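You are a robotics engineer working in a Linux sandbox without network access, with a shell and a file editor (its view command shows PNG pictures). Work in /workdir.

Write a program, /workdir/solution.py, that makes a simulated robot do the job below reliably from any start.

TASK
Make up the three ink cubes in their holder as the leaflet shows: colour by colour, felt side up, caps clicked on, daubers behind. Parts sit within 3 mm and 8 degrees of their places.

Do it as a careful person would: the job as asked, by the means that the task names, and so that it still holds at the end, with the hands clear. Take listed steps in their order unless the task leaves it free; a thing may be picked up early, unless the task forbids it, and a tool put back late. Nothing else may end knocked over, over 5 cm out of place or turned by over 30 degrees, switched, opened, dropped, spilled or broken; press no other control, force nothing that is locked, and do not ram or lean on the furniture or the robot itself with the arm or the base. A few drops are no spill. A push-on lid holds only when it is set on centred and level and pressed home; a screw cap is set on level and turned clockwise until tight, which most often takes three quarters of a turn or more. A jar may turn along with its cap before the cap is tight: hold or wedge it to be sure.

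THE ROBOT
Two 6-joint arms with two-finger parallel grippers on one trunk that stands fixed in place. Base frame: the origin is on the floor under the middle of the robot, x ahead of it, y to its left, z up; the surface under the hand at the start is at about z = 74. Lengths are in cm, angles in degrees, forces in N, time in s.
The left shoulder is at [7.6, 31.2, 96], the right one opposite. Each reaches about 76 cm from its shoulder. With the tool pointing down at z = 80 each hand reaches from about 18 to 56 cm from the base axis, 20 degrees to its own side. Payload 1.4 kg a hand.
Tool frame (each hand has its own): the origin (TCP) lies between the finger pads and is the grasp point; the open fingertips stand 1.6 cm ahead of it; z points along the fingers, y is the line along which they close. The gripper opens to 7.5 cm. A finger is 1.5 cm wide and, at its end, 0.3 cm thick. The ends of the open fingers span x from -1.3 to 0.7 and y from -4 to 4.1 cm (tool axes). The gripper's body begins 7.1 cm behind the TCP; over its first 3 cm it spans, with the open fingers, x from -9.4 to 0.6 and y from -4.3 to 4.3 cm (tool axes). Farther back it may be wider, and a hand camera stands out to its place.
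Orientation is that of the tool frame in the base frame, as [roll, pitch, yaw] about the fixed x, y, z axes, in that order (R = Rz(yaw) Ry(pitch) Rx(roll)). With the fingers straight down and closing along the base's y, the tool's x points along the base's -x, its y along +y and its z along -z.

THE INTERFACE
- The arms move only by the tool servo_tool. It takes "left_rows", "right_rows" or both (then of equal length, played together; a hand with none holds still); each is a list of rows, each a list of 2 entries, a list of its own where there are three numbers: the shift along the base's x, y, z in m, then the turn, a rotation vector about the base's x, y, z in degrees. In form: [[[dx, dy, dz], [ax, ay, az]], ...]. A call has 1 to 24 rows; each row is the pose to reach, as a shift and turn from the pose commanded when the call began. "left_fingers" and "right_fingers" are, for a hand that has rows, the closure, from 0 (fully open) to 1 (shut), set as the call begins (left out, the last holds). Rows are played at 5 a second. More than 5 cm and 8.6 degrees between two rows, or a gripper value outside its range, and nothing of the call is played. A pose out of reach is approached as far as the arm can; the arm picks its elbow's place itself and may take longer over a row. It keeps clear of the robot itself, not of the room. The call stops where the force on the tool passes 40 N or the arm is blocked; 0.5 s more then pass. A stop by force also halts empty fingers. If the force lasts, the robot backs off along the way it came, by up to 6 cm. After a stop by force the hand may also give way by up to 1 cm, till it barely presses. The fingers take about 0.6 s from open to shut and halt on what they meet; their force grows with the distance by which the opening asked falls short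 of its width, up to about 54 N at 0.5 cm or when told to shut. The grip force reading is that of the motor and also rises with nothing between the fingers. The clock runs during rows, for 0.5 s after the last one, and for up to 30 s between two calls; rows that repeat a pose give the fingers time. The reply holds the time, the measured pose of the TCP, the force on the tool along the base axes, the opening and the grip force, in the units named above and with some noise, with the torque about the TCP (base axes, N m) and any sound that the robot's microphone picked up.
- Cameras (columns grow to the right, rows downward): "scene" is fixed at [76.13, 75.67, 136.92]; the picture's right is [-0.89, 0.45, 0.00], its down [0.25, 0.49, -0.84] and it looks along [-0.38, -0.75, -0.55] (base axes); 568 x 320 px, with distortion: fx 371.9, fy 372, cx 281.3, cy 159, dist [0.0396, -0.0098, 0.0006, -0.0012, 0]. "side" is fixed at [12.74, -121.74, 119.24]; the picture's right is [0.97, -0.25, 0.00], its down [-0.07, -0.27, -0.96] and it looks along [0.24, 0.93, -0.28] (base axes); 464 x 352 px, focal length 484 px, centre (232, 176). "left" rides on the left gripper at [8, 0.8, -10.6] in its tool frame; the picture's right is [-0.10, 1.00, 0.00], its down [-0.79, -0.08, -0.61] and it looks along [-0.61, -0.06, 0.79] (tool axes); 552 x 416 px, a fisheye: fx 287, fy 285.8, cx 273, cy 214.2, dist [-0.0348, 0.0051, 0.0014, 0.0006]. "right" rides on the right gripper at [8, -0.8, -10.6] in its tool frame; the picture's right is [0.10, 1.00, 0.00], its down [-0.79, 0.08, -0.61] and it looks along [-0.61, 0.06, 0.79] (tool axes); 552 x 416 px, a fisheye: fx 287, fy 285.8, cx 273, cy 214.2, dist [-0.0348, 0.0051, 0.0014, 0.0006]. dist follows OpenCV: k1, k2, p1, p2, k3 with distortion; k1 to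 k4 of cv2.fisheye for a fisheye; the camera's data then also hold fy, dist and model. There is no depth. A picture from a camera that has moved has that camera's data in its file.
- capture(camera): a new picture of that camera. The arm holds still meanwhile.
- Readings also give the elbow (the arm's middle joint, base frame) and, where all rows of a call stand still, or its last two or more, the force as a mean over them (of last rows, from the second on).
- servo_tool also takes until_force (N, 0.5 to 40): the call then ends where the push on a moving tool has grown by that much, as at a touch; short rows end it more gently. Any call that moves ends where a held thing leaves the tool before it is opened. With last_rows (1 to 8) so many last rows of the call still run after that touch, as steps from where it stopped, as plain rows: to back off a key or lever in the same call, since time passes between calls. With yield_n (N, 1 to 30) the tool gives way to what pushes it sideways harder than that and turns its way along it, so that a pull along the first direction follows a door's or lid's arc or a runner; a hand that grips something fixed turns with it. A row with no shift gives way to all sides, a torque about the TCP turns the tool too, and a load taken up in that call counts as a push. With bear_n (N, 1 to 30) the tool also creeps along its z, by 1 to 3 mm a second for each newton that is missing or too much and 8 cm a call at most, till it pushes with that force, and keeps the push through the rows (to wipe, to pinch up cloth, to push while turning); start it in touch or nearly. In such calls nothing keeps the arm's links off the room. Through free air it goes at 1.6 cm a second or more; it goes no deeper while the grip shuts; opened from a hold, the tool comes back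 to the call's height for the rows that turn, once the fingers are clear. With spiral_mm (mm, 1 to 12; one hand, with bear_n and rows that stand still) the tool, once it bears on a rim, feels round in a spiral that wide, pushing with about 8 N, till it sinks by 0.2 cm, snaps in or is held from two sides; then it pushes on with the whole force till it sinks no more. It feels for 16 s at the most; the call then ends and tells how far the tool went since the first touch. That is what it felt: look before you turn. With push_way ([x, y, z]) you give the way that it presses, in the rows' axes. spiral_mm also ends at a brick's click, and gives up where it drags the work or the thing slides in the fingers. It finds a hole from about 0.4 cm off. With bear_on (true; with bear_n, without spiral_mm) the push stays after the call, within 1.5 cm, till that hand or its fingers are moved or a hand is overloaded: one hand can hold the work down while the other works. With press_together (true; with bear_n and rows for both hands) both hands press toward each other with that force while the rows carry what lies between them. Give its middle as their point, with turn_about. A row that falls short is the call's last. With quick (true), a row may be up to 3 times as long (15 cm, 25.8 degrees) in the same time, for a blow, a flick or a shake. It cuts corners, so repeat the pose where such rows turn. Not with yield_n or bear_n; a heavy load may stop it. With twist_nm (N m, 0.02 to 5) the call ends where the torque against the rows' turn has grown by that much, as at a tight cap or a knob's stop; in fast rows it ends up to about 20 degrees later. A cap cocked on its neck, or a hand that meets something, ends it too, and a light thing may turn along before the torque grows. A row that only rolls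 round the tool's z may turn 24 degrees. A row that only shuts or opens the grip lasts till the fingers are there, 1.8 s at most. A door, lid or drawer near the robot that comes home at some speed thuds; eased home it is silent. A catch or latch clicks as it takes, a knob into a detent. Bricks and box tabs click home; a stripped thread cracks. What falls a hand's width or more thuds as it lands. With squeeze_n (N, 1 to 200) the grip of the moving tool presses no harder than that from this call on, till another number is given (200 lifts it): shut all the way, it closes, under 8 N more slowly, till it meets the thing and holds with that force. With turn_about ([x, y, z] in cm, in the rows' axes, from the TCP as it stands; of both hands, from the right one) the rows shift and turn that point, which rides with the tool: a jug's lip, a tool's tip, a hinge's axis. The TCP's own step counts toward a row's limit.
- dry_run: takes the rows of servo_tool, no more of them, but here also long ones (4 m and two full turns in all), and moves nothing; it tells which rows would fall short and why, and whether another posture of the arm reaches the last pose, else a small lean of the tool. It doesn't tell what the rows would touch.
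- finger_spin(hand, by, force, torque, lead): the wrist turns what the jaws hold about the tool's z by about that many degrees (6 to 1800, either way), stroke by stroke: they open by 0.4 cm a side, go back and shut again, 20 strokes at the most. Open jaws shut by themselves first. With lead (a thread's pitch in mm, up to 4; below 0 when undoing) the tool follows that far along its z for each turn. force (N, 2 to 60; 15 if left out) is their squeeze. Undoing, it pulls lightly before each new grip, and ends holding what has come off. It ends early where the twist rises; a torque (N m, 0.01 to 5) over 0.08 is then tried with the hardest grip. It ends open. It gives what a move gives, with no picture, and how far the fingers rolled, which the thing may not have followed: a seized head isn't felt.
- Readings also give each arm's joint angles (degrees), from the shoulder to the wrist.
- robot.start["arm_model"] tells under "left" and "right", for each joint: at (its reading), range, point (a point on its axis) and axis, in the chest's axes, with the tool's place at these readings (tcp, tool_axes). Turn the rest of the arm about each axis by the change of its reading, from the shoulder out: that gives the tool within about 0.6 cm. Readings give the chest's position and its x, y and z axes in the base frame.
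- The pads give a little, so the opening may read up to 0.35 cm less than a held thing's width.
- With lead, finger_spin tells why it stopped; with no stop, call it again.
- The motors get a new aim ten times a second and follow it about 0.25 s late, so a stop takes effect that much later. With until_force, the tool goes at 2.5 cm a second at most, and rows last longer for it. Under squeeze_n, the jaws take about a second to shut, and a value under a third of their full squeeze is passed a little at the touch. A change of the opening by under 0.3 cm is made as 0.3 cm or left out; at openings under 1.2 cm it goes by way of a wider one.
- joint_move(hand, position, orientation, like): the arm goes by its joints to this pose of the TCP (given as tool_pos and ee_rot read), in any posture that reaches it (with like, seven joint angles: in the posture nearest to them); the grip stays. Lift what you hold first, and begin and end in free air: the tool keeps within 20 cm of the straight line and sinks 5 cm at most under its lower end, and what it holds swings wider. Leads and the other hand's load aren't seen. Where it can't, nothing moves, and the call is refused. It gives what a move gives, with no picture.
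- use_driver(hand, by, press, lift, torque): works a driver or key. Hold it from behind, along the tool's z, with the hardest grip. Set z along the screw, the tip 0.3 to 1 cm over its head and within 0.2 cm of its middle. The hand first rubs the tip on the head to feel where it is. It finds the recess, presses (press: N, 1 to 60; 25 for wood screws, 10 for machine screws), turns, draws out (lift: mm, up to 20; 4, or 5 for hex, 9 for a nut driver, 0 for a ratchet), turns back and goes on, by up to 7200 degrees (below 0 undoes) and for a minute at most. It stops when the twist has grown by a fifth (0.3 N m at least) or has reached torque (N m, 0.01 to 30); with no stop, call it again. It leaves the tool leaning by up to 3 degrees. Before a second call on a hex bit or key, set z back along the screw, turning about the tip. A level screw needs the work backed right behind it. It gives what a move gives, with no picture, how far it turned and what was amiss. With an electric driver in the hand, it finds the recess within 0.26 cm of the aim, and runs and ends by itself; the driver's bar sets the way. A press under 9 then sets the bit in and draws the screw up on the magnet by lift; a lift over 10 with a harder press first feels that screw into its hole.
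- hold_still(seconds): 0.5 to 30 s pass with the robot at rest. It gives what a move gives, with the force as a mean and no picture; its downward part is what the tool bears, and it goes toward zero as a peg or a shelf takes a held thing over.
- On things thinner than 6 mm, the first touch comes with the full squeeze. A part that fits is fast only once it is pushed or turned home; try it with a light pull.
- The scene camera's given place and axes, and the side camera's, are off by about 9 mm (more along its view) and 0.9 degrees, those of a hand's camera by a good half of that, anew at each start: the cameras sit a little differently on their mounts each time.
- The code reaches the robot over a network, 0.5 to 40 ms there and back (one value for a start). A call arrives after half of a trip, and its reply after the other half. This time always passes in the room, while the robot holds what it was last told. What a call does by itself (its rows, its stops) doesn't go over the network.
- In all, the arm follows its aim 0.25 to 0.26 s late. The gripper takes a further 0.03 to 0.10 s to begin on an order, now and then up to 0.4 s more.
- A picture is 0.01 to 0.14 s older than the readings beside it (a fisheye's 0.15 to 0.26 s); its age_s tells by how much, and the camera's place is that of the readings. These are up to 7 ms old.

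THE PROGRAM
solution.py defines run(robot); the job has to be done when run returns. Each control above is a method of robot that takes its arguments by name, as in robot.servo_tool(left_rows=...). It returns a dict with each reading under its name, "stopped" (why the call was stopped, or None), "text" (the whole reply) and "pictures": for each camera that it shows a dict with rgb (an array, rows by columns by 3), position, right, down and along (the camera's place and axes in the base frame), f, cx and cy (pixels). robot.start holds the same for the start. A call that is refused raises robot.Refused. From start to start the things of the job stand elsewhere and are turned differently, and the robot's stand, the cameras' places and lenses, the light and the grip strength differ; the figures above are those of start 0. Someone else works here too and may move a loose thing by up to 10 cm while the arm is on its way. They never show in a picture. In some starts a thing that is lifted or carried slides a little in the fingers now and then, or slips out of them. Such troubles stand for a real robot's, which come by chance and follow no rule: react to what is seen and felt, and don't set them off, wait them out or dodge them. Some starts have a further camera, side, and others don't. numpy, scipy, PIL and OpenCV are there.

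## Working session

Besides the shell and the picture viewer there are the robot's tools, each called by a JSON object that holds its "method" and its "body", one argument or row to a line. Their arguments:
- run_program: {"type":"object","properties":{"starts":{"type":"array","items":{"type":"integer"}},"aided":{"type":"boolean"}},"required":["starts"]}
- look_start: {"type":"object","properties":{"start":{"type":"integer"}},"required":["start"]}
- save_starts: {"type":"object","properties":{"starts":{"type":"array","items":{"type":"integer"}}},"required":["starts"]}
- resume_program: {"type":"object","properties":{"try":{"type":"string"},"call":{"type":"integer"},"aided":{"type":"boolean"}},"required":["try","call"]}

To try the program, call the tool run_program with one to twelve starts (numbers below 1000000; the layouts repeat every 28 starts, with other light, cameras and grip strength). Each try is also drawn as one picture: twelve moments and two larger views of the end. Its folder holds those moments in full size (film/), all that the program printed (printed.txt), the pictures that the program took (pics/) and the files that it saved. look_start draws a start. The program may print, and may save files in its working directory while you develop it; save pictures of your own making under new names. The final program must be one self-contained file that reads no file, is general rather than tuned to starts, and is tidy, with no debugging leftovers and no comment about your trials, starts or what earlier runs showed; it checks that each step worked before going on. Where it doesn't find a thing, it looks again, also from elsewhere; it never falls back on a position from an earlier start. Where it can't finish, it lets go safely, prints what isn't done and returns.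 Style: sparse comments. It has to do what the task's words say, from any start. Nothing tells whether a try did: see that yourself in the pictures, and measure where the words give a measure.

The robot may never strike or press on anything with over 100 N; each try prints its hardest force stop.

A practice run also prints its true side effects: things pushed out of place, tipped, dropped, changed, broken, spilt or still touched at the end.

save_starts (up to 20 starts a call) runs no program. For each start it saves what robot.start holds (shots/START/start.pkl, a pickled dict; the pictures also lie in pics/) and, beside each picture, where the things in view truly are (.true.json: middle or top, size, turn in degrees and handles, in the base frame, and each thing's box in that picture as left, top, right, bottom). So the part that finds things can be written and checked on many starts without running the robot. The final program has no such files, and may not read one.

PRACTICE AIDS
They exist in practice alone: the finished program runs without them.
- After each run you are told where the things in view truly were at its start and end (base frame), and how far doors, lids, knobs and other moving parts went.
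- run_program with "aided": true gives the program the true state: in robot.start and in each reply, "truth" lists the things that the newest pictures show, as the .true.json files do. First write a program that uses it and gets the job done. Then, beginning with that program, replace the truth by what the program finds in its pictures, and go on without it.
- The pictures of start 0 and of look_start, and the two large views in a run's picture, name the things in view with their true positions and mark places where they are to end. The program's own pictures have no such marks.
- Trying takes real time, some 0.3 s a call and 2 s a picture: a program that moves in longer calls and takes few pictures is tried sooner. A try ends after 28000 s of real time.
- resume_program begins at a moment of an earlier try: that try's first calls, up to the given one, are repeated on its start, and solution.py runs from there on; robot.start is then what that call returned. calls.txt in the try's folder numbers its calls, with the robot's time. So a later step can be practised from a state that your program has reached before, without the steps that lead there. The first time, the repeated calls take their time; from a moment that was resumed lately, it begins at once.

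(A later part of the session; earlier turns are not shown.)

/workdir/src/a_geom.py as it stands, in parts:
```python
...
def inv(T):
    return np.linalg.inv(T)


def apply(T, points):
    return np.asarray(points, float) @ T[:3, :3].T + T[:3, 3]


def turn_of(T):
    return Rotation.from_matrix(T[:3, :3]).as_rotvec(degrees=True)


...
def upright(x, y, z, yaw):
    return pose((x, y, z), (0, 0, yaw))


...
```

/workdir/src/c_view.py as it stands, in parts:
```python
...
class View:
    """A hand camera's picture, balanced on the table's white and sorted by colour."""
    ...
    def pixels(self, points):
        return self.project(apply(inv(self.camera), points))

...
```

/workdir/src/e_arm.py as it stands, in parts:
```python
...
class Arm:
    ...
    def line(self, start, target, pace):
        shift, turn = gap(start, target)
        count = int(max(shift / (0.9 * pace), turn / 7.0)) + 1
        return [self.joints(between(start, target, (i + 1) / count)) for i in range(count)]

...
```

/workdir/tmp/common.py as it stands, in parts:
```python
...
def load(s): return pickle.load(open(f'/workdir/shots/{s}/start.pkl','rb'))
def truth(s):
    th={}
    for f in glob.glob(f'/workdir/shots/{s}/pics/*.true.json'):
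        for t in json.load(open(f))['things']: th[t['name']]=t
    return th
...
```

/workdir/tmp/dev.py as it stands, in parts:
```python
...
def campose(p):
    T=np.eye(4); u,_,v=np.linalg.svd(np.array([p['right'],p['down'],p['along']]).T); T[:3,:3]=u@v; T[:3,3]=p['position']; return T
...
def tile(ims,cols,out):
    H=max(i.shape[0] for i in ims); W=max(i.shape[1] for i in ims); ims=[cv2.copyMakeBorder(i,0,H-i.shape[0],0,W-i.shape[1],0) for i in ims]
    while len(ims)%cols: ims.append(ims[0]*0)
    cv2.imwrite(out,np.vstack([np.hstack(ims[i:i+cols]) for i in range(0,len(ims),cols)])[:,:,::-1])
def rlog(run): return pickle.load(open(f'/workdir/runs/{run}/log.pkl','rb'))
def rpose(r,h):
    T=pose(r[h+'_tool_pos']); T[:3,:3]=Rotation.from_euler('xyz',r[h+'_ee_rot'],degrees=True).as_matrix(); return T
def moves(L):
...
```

View /workdir/runs/011_start0/film.png

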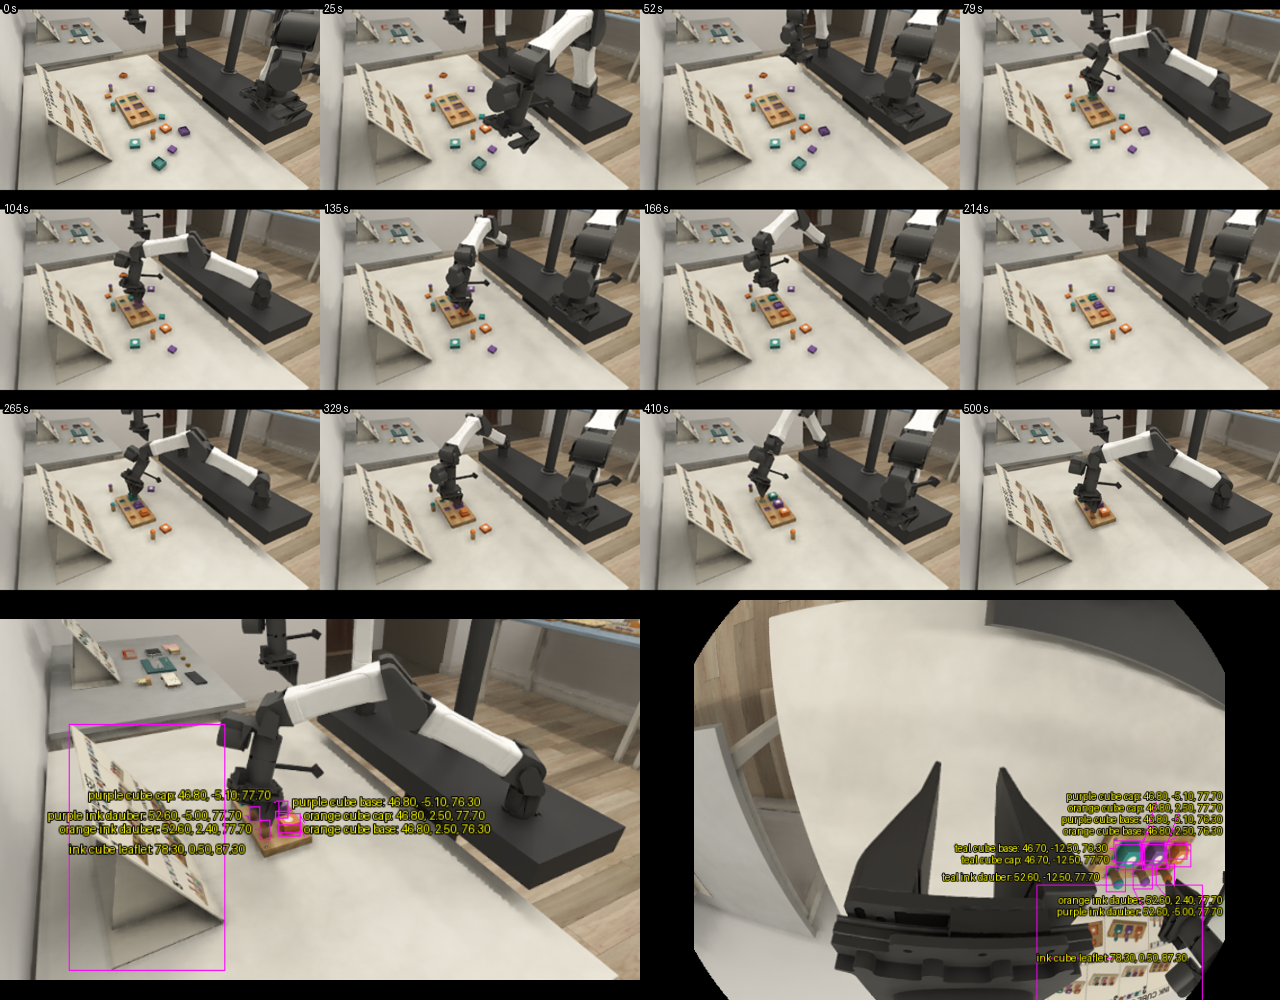

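```bash
cd /workdir/tmp && cat > l1.py <<'E'
from dev import *
L=rlog('011_start0')
caps=[(i,k['camera'],r['pictures'][k['camera']]) for i,(n,k,r) in enumerate(L) if n=='capture']
# leaflet plane rectification
ims=[]
for i,h,p in caps[:24]:
    v=View(p,campose(p))
    c=np.array([78.3,0.5,87.3]); 
    px=v.pixels(c[None])[0]
    print(i,h,px, np.linalg.norm(v.camera[:3,3]-c))
E
python l1.py; python - <<'E'
import json
for t in json.load(open('/workdir/shots/0/pics/000_scene.true.json')) if False else []: pass
import glob
f=glob.glob('/workdir/shots/0/pics/*side.true.json')+glob.glob('/workdir/shots/0/pics/*scene.true.json')
d=json.load(open(f[0])); d=d if isinstance(d,list) else d[list(d)[0]]
for t in d:
    if 'leaflet' in str(t) or 'holder' in str(t): print(t)
E
```

```text
2 left [315.29 316.97] 49.80451786735818
4 left [328.61 312.5 ] 47.70446624793113
6 left [326.84 342.06] 46.038733692402964
8 left [460.5  312.17] 41.875477310712526
10 left [584.41 221.63] 34.100162756209826
12 left [289.28 294.96] 42.86090759655003
14 left [350.74 376.47] 58.33198865116807
16 left [146.14 285.63] 48.50820755294922
18 left [ 41.07 293.15] 58.87365539865857
20 left [131.   373.77] 69.91520363983788
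23 right [222.34 323.55] 53.410041190772354
25 right [406.21 351.35] 43.35014417507743
27 right [287.53 332.98] 47.45055215695597
29 right [292.47 389.12] 42.061514475824566
31 right [143.36 370.88] 40.76470532212885
33 right [ 19.3 287.6] 37.71351084160688
35 right [258.86 306.41] 43.55996097335258
37 right [196.03 388.87] 58.54037324787056
39 right [401.22 294.2 ] 50.02980911416713
41 right [501.75 295.39] 60.401121678326476
43 right [411.68 375.97] 71.24632622107612
46 left [ 31.28 288.71] 45.83168663708548
48 left [ 17.63 309.16] 45.80226413617563
53 left [ 17.07 324.19] 45.78844068102778Traceback (most recent call last):
  File "<stdin>", line 6, in <module>
TypeError: 'float' object is not iterable
```

```bash
cd /workdir/tmp && cat common.py; cat > l1.py <<'E'
from dev import *
L=rlog('011_start0')
ims=[]
for i in (12,35):
    h=L[i][1]['camera']; p=L[i][2]['pictures'][h]
    ims.append(cv2.resize(p['rgb'][::-1,::-1][:260,100:460],None,fx=2.5,fy=2.5,interpolation=cv2.INTER_CUBIC))
tile(ims,2,'a.png')
E
python l1.py
```

```text
import pickle,json,glob,numpy as np,cv2
from scipy.spatial.transform import Rotation as Rot
np.set_printoptions(precision=2,suppress=True,linewidth=170)
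def load(s): return pickle.load(open(f'/workdir/shots/{s}/start.pkl','rb'))
def truth(s):
    th={}
    for f in glob.glob(f'/workdir/shots/{s}/pics/*.true.json'):
        for t in json.load(open(f))['things']: th[t['name']]=t
    return th
class Cam:
    def __init__(s,pic):
        s.p=np.array(pic['position'],float); R=np.array([pic['right'],pic['down'],pic['along']]).T
        u,_,v=np.linalg.svd(R); s.R=u@v
        s.f=np.array([pic['f'],pic.get('fy',pic['f'])]); s.c=np.array([pic['cx'],pic['cy']]); s.model=pic.get('model'); s.k=np.array(pic.get('dist',[0]*5),float); s.rgb=pic.get('rgb')
    def proj(s,P):
        X=(np.asarray(P,float)-s.p)@s.R
        return s.projc(X)
    def projc(s,X):
        if s.model=='fisheye':
            r=np.hypot(X[...,0],X[...,1])+1e-12; t=np.arctan2(r,X[...,2]); t2=t*t; k=s.k
            d=t*(1+t2*(k[0]+t2*(k[1]+t2*(k[2]+t2*k[3]))))
            return X[...,:2]*(d/r)[...,None]*s.f+s.c
        x,y=X[...,0]/X[...,2],X[...,1]/X[...,2]; r2=x*x+y*y; k=s.k; g=1+r2*(k[0]+r2*(k[1]+r2*k[4]))
        return np.stack([x*g+2*k[2]*x*y+k[3]*(r2+2*x*x),y*g+k[2]*(r2+2*y*y)+2*k[3]*x*y],-1)*s.f+s.c
def rect(cam,z,x0,x1,y0,y1,res=20):
    xs=np.arange(x1,x0,-1/res); ys=np.arange(y1,y0,-1/res)
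    X,Y=np.meshgrid(xs,ys,indexing='ij'); uv=cam.proj(np.stack([X,Y,X*0+z],-1)).astype(np.float32)
    return cv2.remap(cam.rgb,uv[...,0],uv[...,1],cv2.INTER_CUBIC)
```

View /workdir/tmp/a.png

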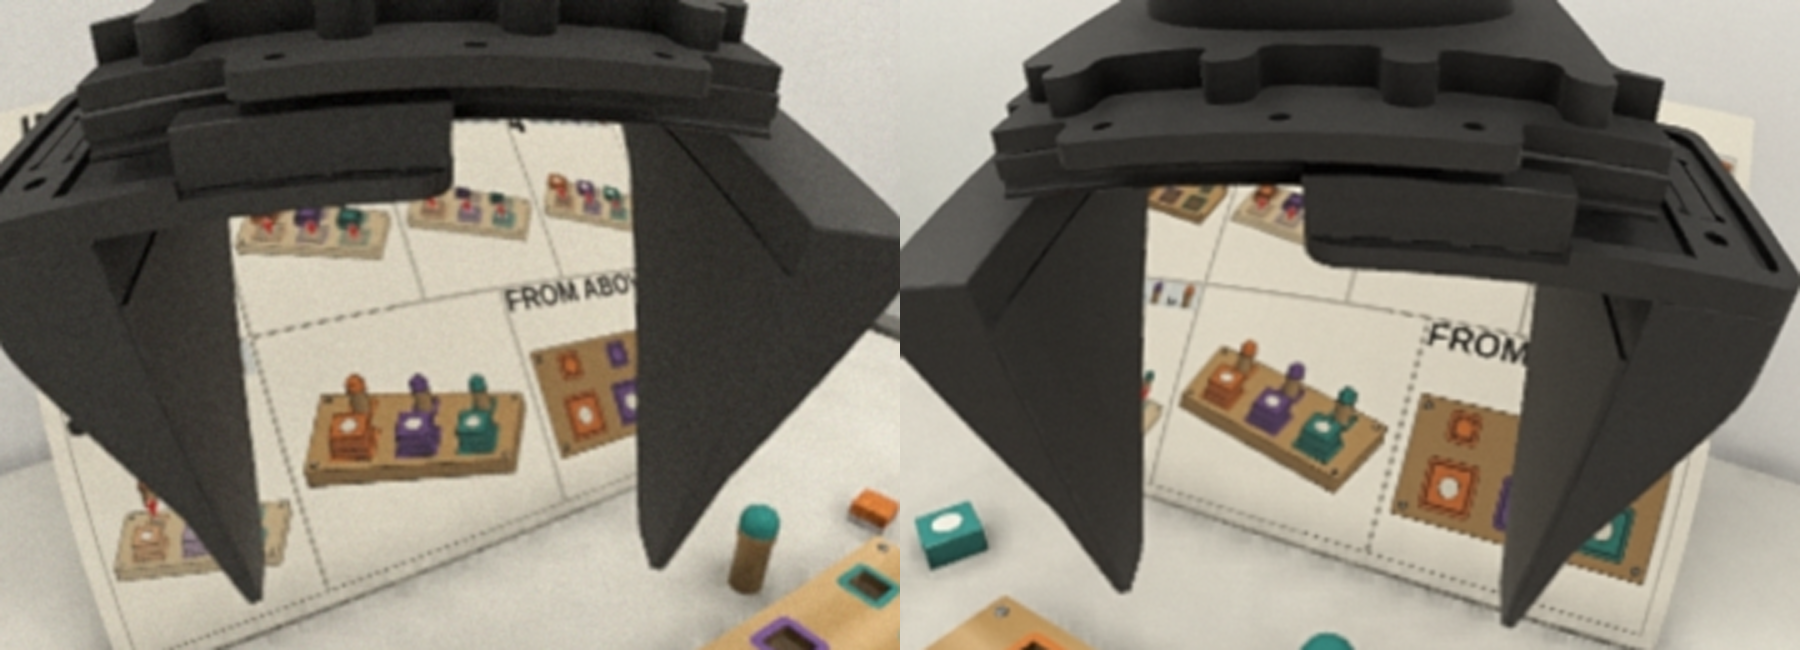

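```bash
cd /workdir/tmp && cat > l2.py <<'E'
from dev import *
L=rlog('011_start0')
for i,h,k,c0,c,prev,r in moves(L):
    if 257<=i<=275 or 186<=i<=199:
        print(i,h,len(k[h+'_rows']),'cmd',c[:3,3],'read',rpose(r,h)[:3,3],'rot',turn_of(rpose(r,h)@inv(c)),'F',r[h+'_contact_force'],'w',r[h+'_width'],r[h+'_gripper_force'])
print(L[261][2]['text']); print(L[261][1])
ims=[]
for i in (258,260,273,275+0):
    if L[i][0]!='capture': continue
    h=L[i][1]['camera']; p=L[i][2]['pictures'][h]
    ims.append(cv2.resize(p['rgb'][::-1,::-1][100:330,150:420],None,fx=2.2,fy=2.2,interpolation=cv2.INTER_CUBIC))
tile(ims,3,'a.png')
E
python l2.py
```

```text
186 left 16 cmd [ 46.26 -13.15  81.46] read [ 46.26 -13.32  81.65] rot [-0.38  0.11 -0.37] F [-0.1, -0.5, -0.5] w 3.96 26.4
188 left 2 cmd [ 46.28 -13.01  79.64] read [ 46.2  -13.21  79.93] rot [-0.2  -0.15 -0.44] F [2.8, -2.1, 0.8] w 3.96 26.9
189 left 2 cmd [ 46.36 -12.96  79.72] read [ 46.31 -13.08  79.8 ] rot [-0.22 -0.03 -0.27] F [0.5, -0.7, -0.1] w 3.96 26.6
190 left 2 cmd [ 46.38 -12.99  79.87] read [ 46.31 -13.08  79.81] rot [-0.21  0.05 -0.25] F [0.7, 0.6, 0.6] w 3.96 26.7
191 left 2 cmd [ 46.39 -13.02  80.01] read [ 46.29 -13.16  80.12] rot [-0.2   0.13 -0.22] F [0.7, -1.2, -0.3] w 3.96 26.6
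192 left 4 cmd [ 45.97 -12.8   78.83] read [ 46.31 -13.01  79.46] rot [-0.71 -0.89  0.09] F [-2.1, 3.5, 0.6] w 3.96 26.5
193 left 2 cmd [ 45.88 -12.72  78.54] read [ 46.25 -13.11  79.51] rot [-0.86 -1.04  0.08] F [0.1, -0.5, 1.0] w 3.96 26.3
194 left 6 cmd [ 45.08 -11.99  76.77] read [ 46.19 -13.13  79.38] rot [-2.94 -3.39  0.25] F [0.0, -1.0, 5.2] w 3.96 27.3
195 left 10 cmd [ 43.05 -10.08  73.25] read [ 46.13 -13.07  79.13] rot [-7.19 -8.26  0.78] F [-0.8, -0.3, 10.2] w 3.96 26.3
196 left 13 cmd [40.11 -7.26 69.1 ] read [ 45.88 -12.98  78.71] rot [-12.46 -14.71   1.11] F [-0.3, 0.6, 18.8] w 3.96 26.5
197 left 13 cmd [36.95 -4.17 65.6 ] read [ 46.21 -13.14  79.34] rot [-18.5  -23.89   1.3 ] F [-2.7, 3.5, 1.3] w 3.96 26.0
198 left 24 cmd [40.01 -7.11 71.04] read [ 46.22 -13.17  79.44] rot [-12.85 -15.31   0.73] F [0.3, -0.1, -0.2] w 3.96 26.6
199 left 2 cmd [ 46.22 -13.17  79.44] read [ 46.19 -13.17  79.4 ] rot [-0.01  0.1   0.  ] F [0.4, 0.1, 0.8] w 3.96 26.6
257 left 6 cmd [43.13 14.01 77.08] read [42.62 14.27 76.12] rot [-0.06  1.85 -0.73] F [-0.1, -0.1, 0.0] w 3.96 26.3
259 left 11 cmd [47.31  2.01 81.44] read [46.96  2.28 80.67] rot [ 0.31  1.41 -0.59] F [0.3, -0.4, -0.7] w 3.96 26.5
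261 left 2 cmd [47.3   1.96 79.79] read [46.99  2.26 79.69] rot [-0.01  1.56 -0.43] F [0.2, -0.3, 0.0] w 3.96 27.3
262 left 2 cmd [47.17  2.1  79.71] read [47.12  2.17 79.69] rot [ 0.21  0.25 -0.27] F [2.3, -1.5, 0.5] w 3.96 26.4
263 left 2 cmd [47.28  1.99 79.72] read [47.15  2.06 79.69] rot [ 0.14  0.54 -0.12] F [-0.4, -0.4, -0.4] w 3.96 26.6
264 left 2 cmd [47.36  1.95 79.74] read [47.36  1.97 79.7 ] rot [ 0.26  0.31 -0.12] F [1.2, 0.4, 0.5] w 3.96 26.9
265 left 3 cmd [47.14  2.13 78.81] read [47.33  2.03 79.62] rot [-0.49 -0.62 -0.03] F [1.5, -0.8, 3.8] w 3.96 26.5
266 left 2 cmd [47.1   2.17 78.59] read [47.32  2.02 79.6 ] rot [-0.49 -0.73 -0.02] F [-1.4, 1.3, 1.8] w 3.96 26.8
267 left 5 cmd [46.74  2.48 77.44] read [47.35  2.09 79.51] rot [-1.36 -1.65  0.07] F [0.5, -0.1, 7.4] w 3.96 27.1
268 left 7 cmd [45.83  3.27 75.21] read [47.25  2.07 79.33] rot [-3.35 -3.94 -0.02] F [0.2, 0.5, 12.4] w 3.96 27.5
269 left 8 cmd [44.47  4.41 72.36] read [47.26  2.04 79.13] rot [-6.05 -6.66 -0.16] F [0.5, -0.2, 19.3] w 3.96 26.8
270 left 8 cmd [42.95  5.65 69.64] read [47.21  2.13 77.91] rot [-8.55 -9.09 -0.  ] F [0.2, 0.9, 23.1] w 3.96 27.9
271 left 7 cmd [41.51  6.81 67.4 ] read [47.29  2.02 78.52] rot [-11.76 -11.88   0.3 ] F [1.0, -0.1, 0.1] w 3.96 27.9
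272 left 2 cmd [47.29  2.02 78.52] read [47.31  2.06 78.45] rot [ 0.2  -0.1   0.02] F [-0.7, 0.9, 3.2] w 3.96 28.2
274 left 4 cmd [47.29  2.02 78.52] read [47.18  2.14 77.85] rot [ 0.58  0.51 -0.03] F [-0.4, -0.2, 2.3] w 4.79 0.1
275 left 4 cmd [47.24  2.1  82.21] read [46.83  2.45 80.47] rot [1.29 1.16 0.11] F [-0.4, -0.3, -0.6] w 4.79 0.2
t: 360.7
left_tool_pos: [46.99, 2.26, 79.69]
left_ee_rot: [-178.5, 5.6, -179.0]
left_contact_force: [0.2, -0.3, 0.0]
left_moment: [-0.01, 0.0, 0.0]
left_width: 3.96
left_gripper_force: 27.3
left_joint angles: [32.0, 64.4, 0.0, 47.0, 63.0, 91.8, 32.8]
left_elbow: [27.91, 16.31, 107.41]
right_tool_pos: [24.51, -44.17, 94.62]
right_ee_rot: [179.0, -0.8, 179.4]
right_contact_force: [0.2, 0.6, 0.8]
right_moment: [-0.01, 0.02, 0.01]
right_width: 4.75
right_gripper_force: 0.0
right_joint angles: [-32.0, 1.2, 0.0, 111.2, 68.8, 89.6, -31.5]
right_elbow: [8.2, -31.29, 122.39]
left joints allow a turn about the tool's z of: [150.0, -80.0]
chest position: [-0.01, -0.0, 96.01]
chest axes: [[1.0, 0.0, 0.0], [0.0, 1.0, 0.0], [0.0, 0.0, 1.0]]
stops so far: 4, the hardest at 40 N
stopped in row 2 (left hand): the force on the tool passed its limit at 40 N (the readings are from after the stop); the commanded pose is now the measured one
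{'left_rows': [[[-0.0001252197384636844, -0.00048299800407345826, -0.016517574508039416], [0.12534858555144737, -0.24978484910755785, -0.08198131877522585]], [[-0.0001252197384636844, -0.00048299800407345826, -0.016517574508039416], [0.12534858555144737, -0.24978484910755785, -0.08198131877522585]]]}
```

View /workdir/tmp/a.png

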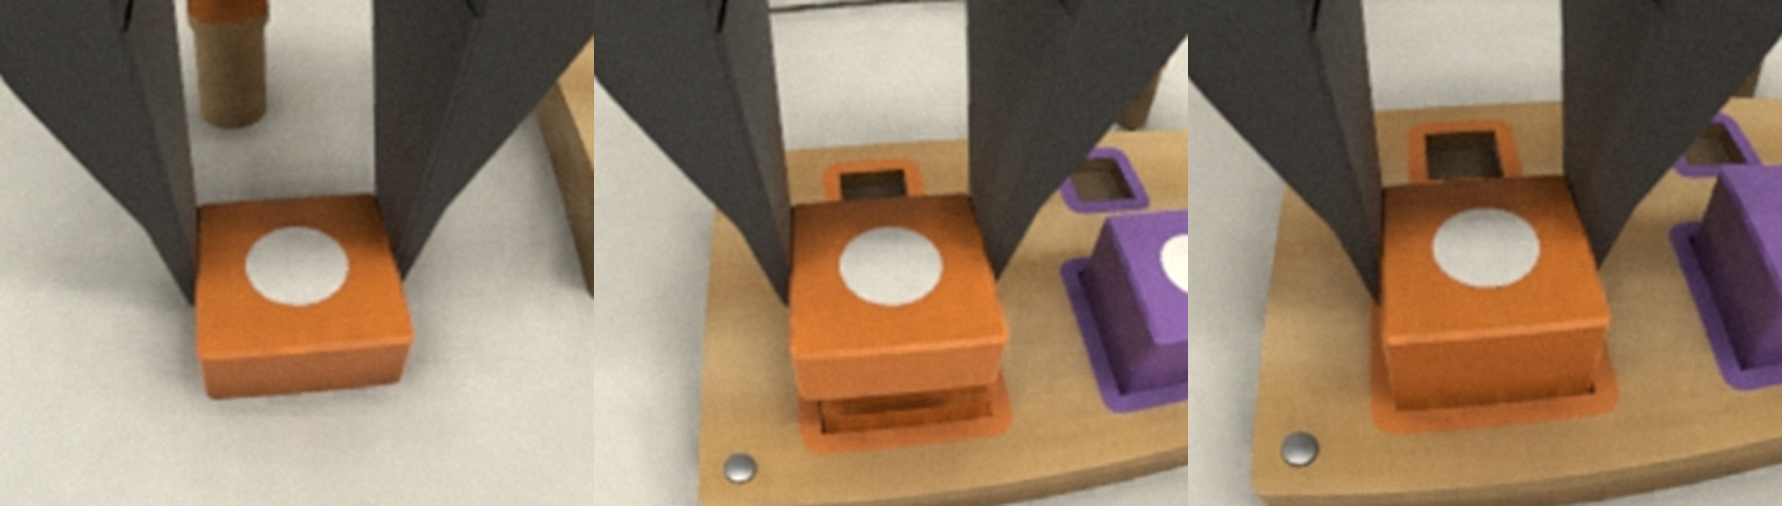

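```bash
cd /workdir/tmp && cat > l3.py <<'E'
from dev import *
ims=[]
for s in range(28):
    th=truth(s)
    im=np.full((330,440,3),255,np.uint8)
    def P(x,y): return (int((55-y)*4),int((98-x)*4))
    for n,t in th.items():
        c=t.get('centre') or t.get('top'); sz=t['size']; T=upright(c[0],c[1],0,t['yaw'])
        pts=apply(T,[(a*sz[0]/2,b*sz[1]/2,0) for a,b in((1,1),(1,-1),(-1,-1),(-1,1))])
        col={'teal':(0,160,160),'purple':(160,60,200),'orange':(255,110,0)}.get(n.split()[0],(90,90,90))
        cv2.polylines(im,[np.array([P(*p[:2]) for p in pts])],True,col,2 if 'dauber' not in n else 4)
        if 'leaflet' in n: print(s,c,sz,t['yaw'])
    for sd in (30,-30):
        for r in (55,65): cv2.circle(im,P(6,sd),r*4,(200,200,200),1)
    cv2.line(im,P(64,55),P(64,-55),(255,200,200),1)
    cv2.putText(im,str(s),(5,20),0,.7,(0,0,0),2); cv2.rectangle(im,(0,0),(439,329),(0,0,0))
    ims.append(im)
tile(ims[:16],4,'a.png'); tile(ims[16:],4,'b.png')
E
python l3.py
```

```text
(no output)
```

View /workdir/tmp/a.png

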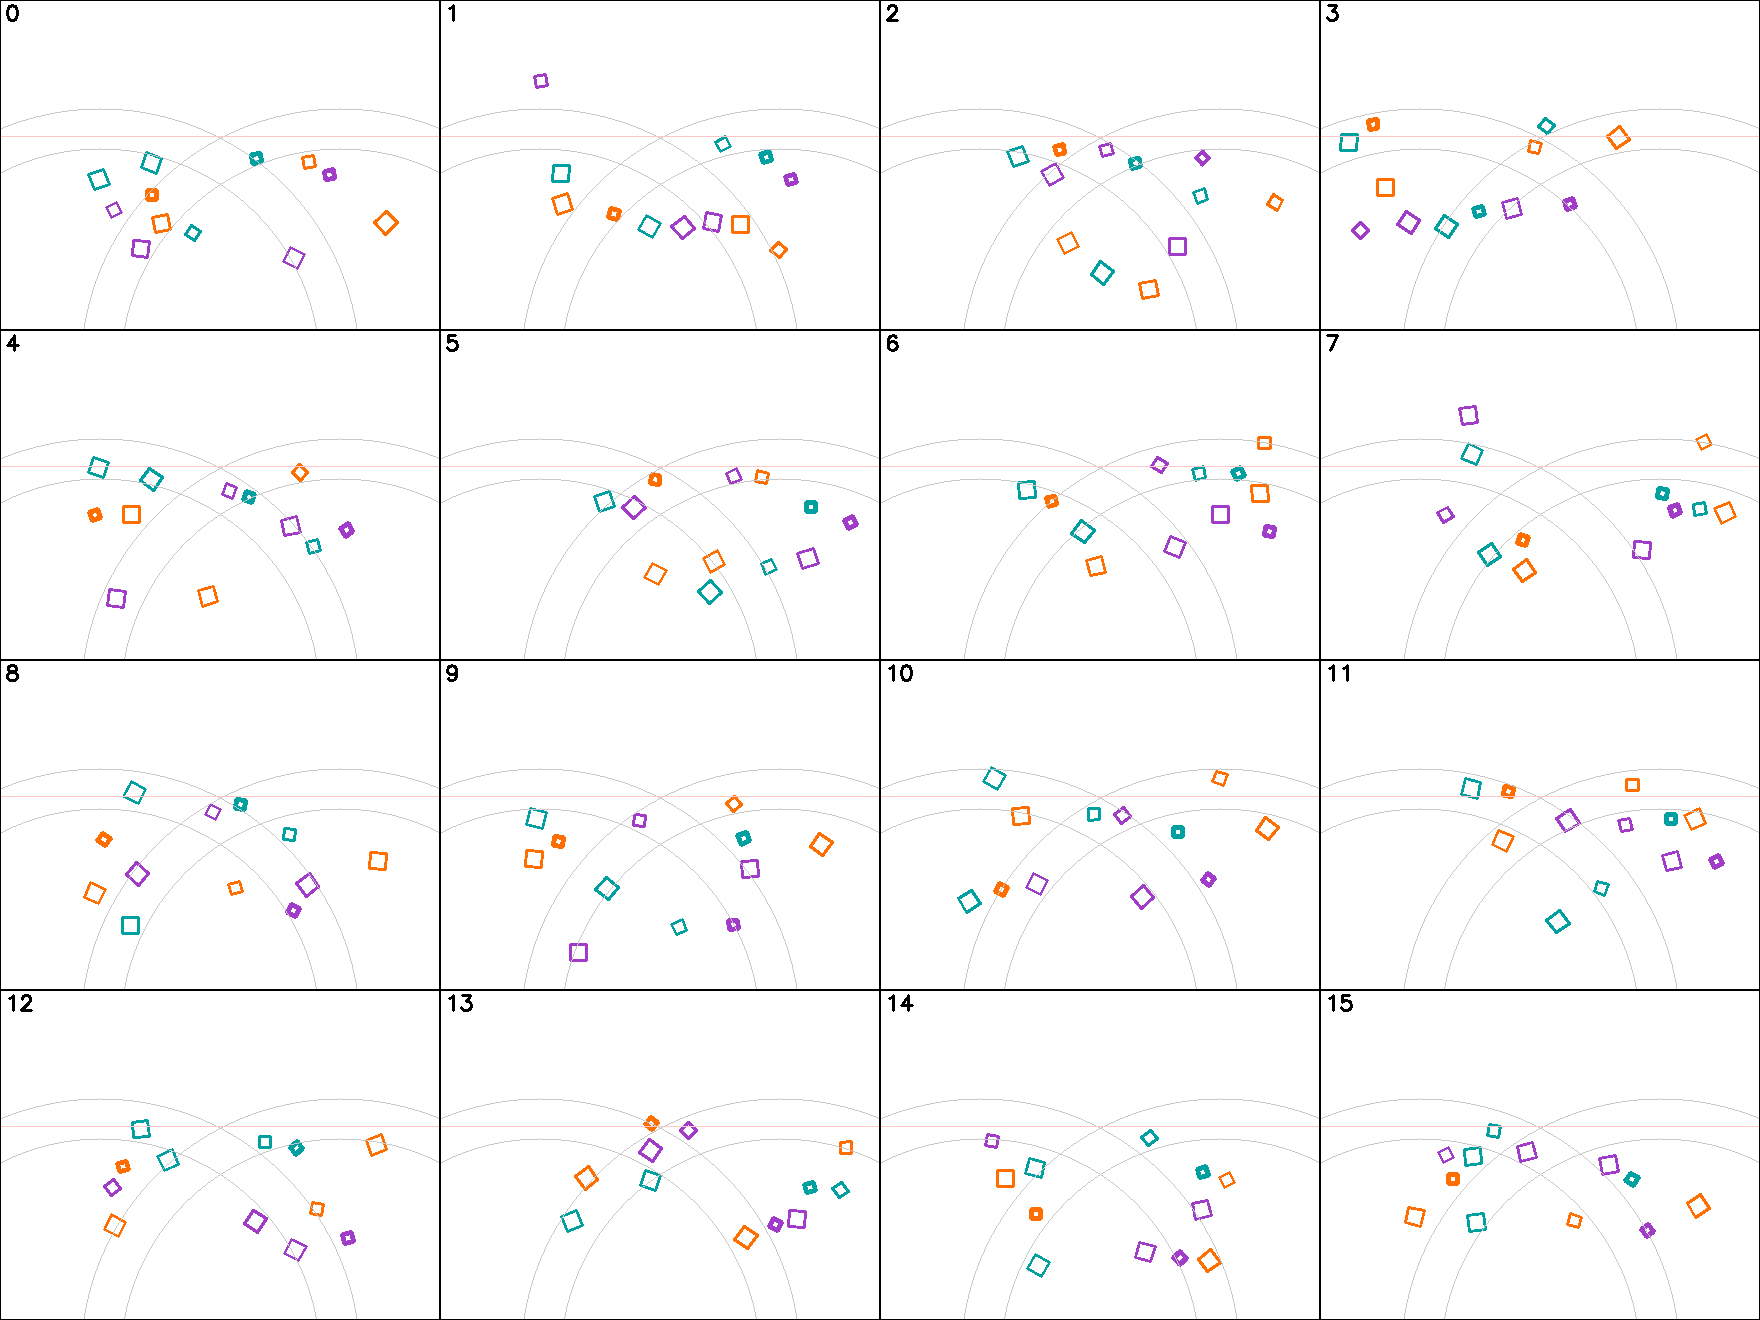

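View /workdir/tmp/b.png

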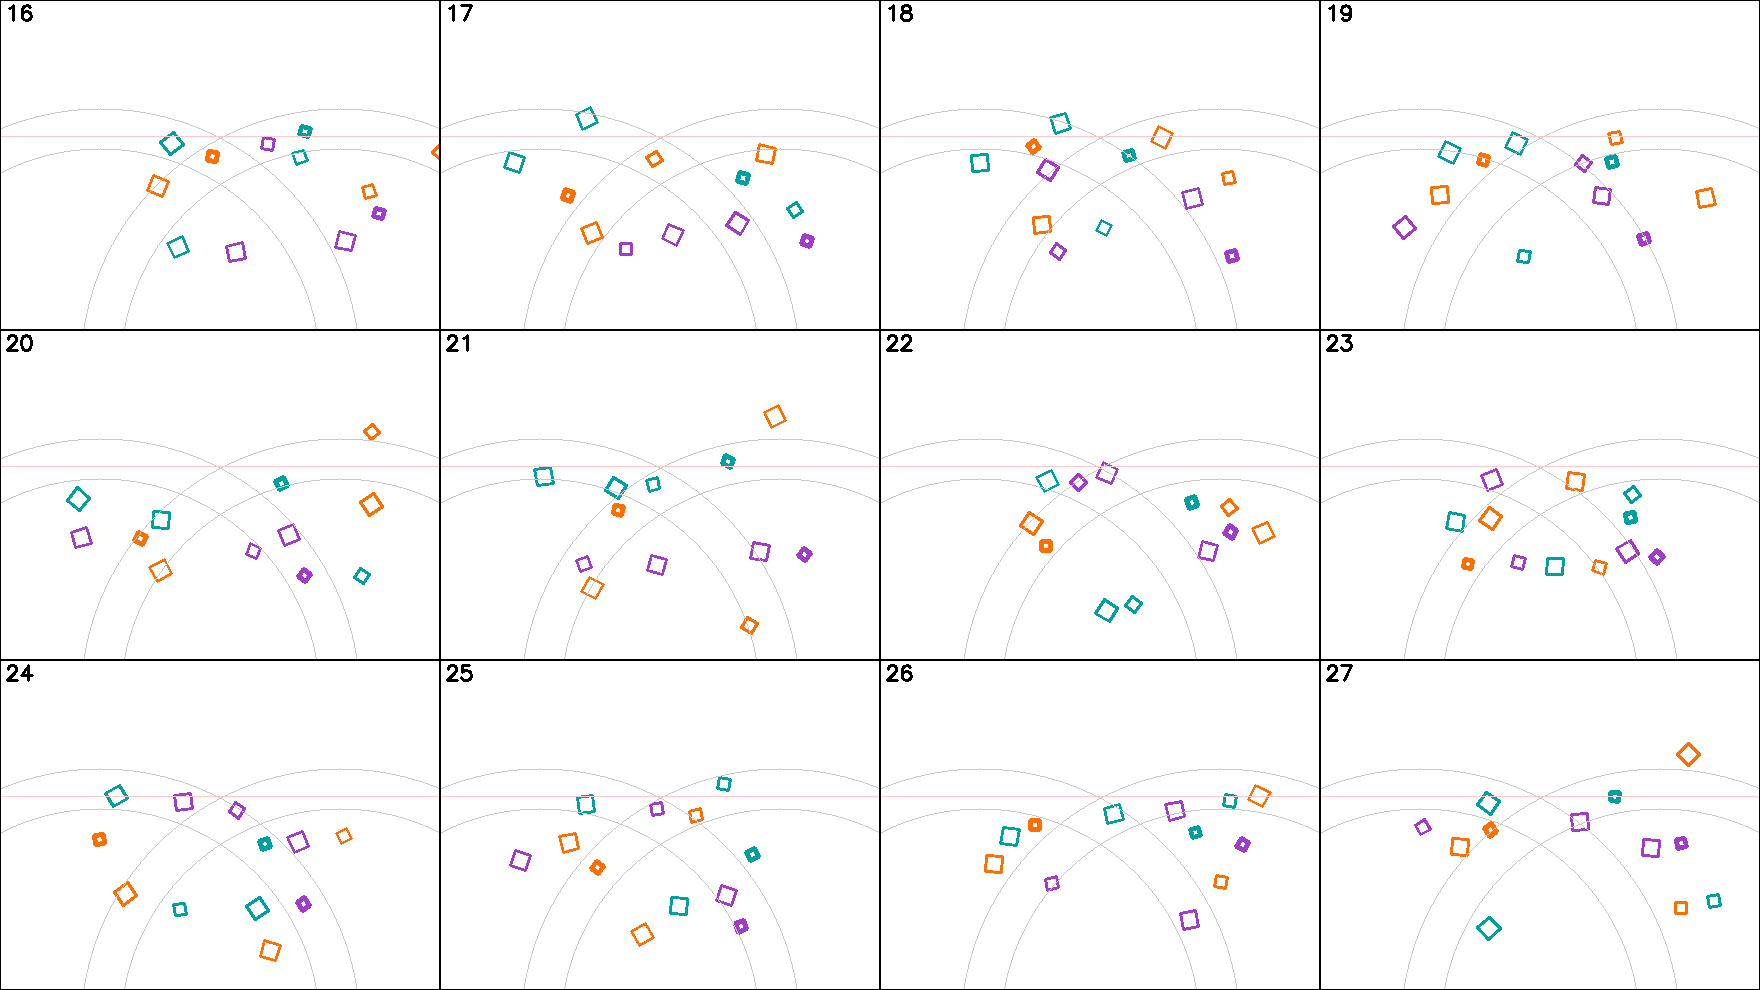

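```bash
cd /workdir/tmp && cat > l4.py <<'E'
from dev import *
ims=[]
for s in (1,7,21,27,3,16):
    p=load(s)['pictures']['scene']; im=cv2.resize(p['rgb'],None,fx=1.5,fy=1.5,interpolation=cv2.INTER_CUBIC); cv2.putText(im,str(s),(5,30),0,1,(255,0,0),2); ims.append(im)
    for n,t in truth(s).items():
        c=t['centre']
        if min(np.hypot(c[0]-6,c[1]-sd) for sd in (30,-30))>66: print(s,n,c,t['yaw'])
tile(ims,2,'a.png')
E
python l4.py
```

```text
1 purple felt insert [77.8, 29.7, 74.7] 9.0
7 purple cube base [76.6, 17.8, 75.0] 9.0
21 orange cube base [76.4, -28.7, 75.0] 116.0
27 orange cube base [74.4, -37.1, 75.0] 43.0
3 teal felt insert [66.5, -1.7, 74.7] -129.0
```

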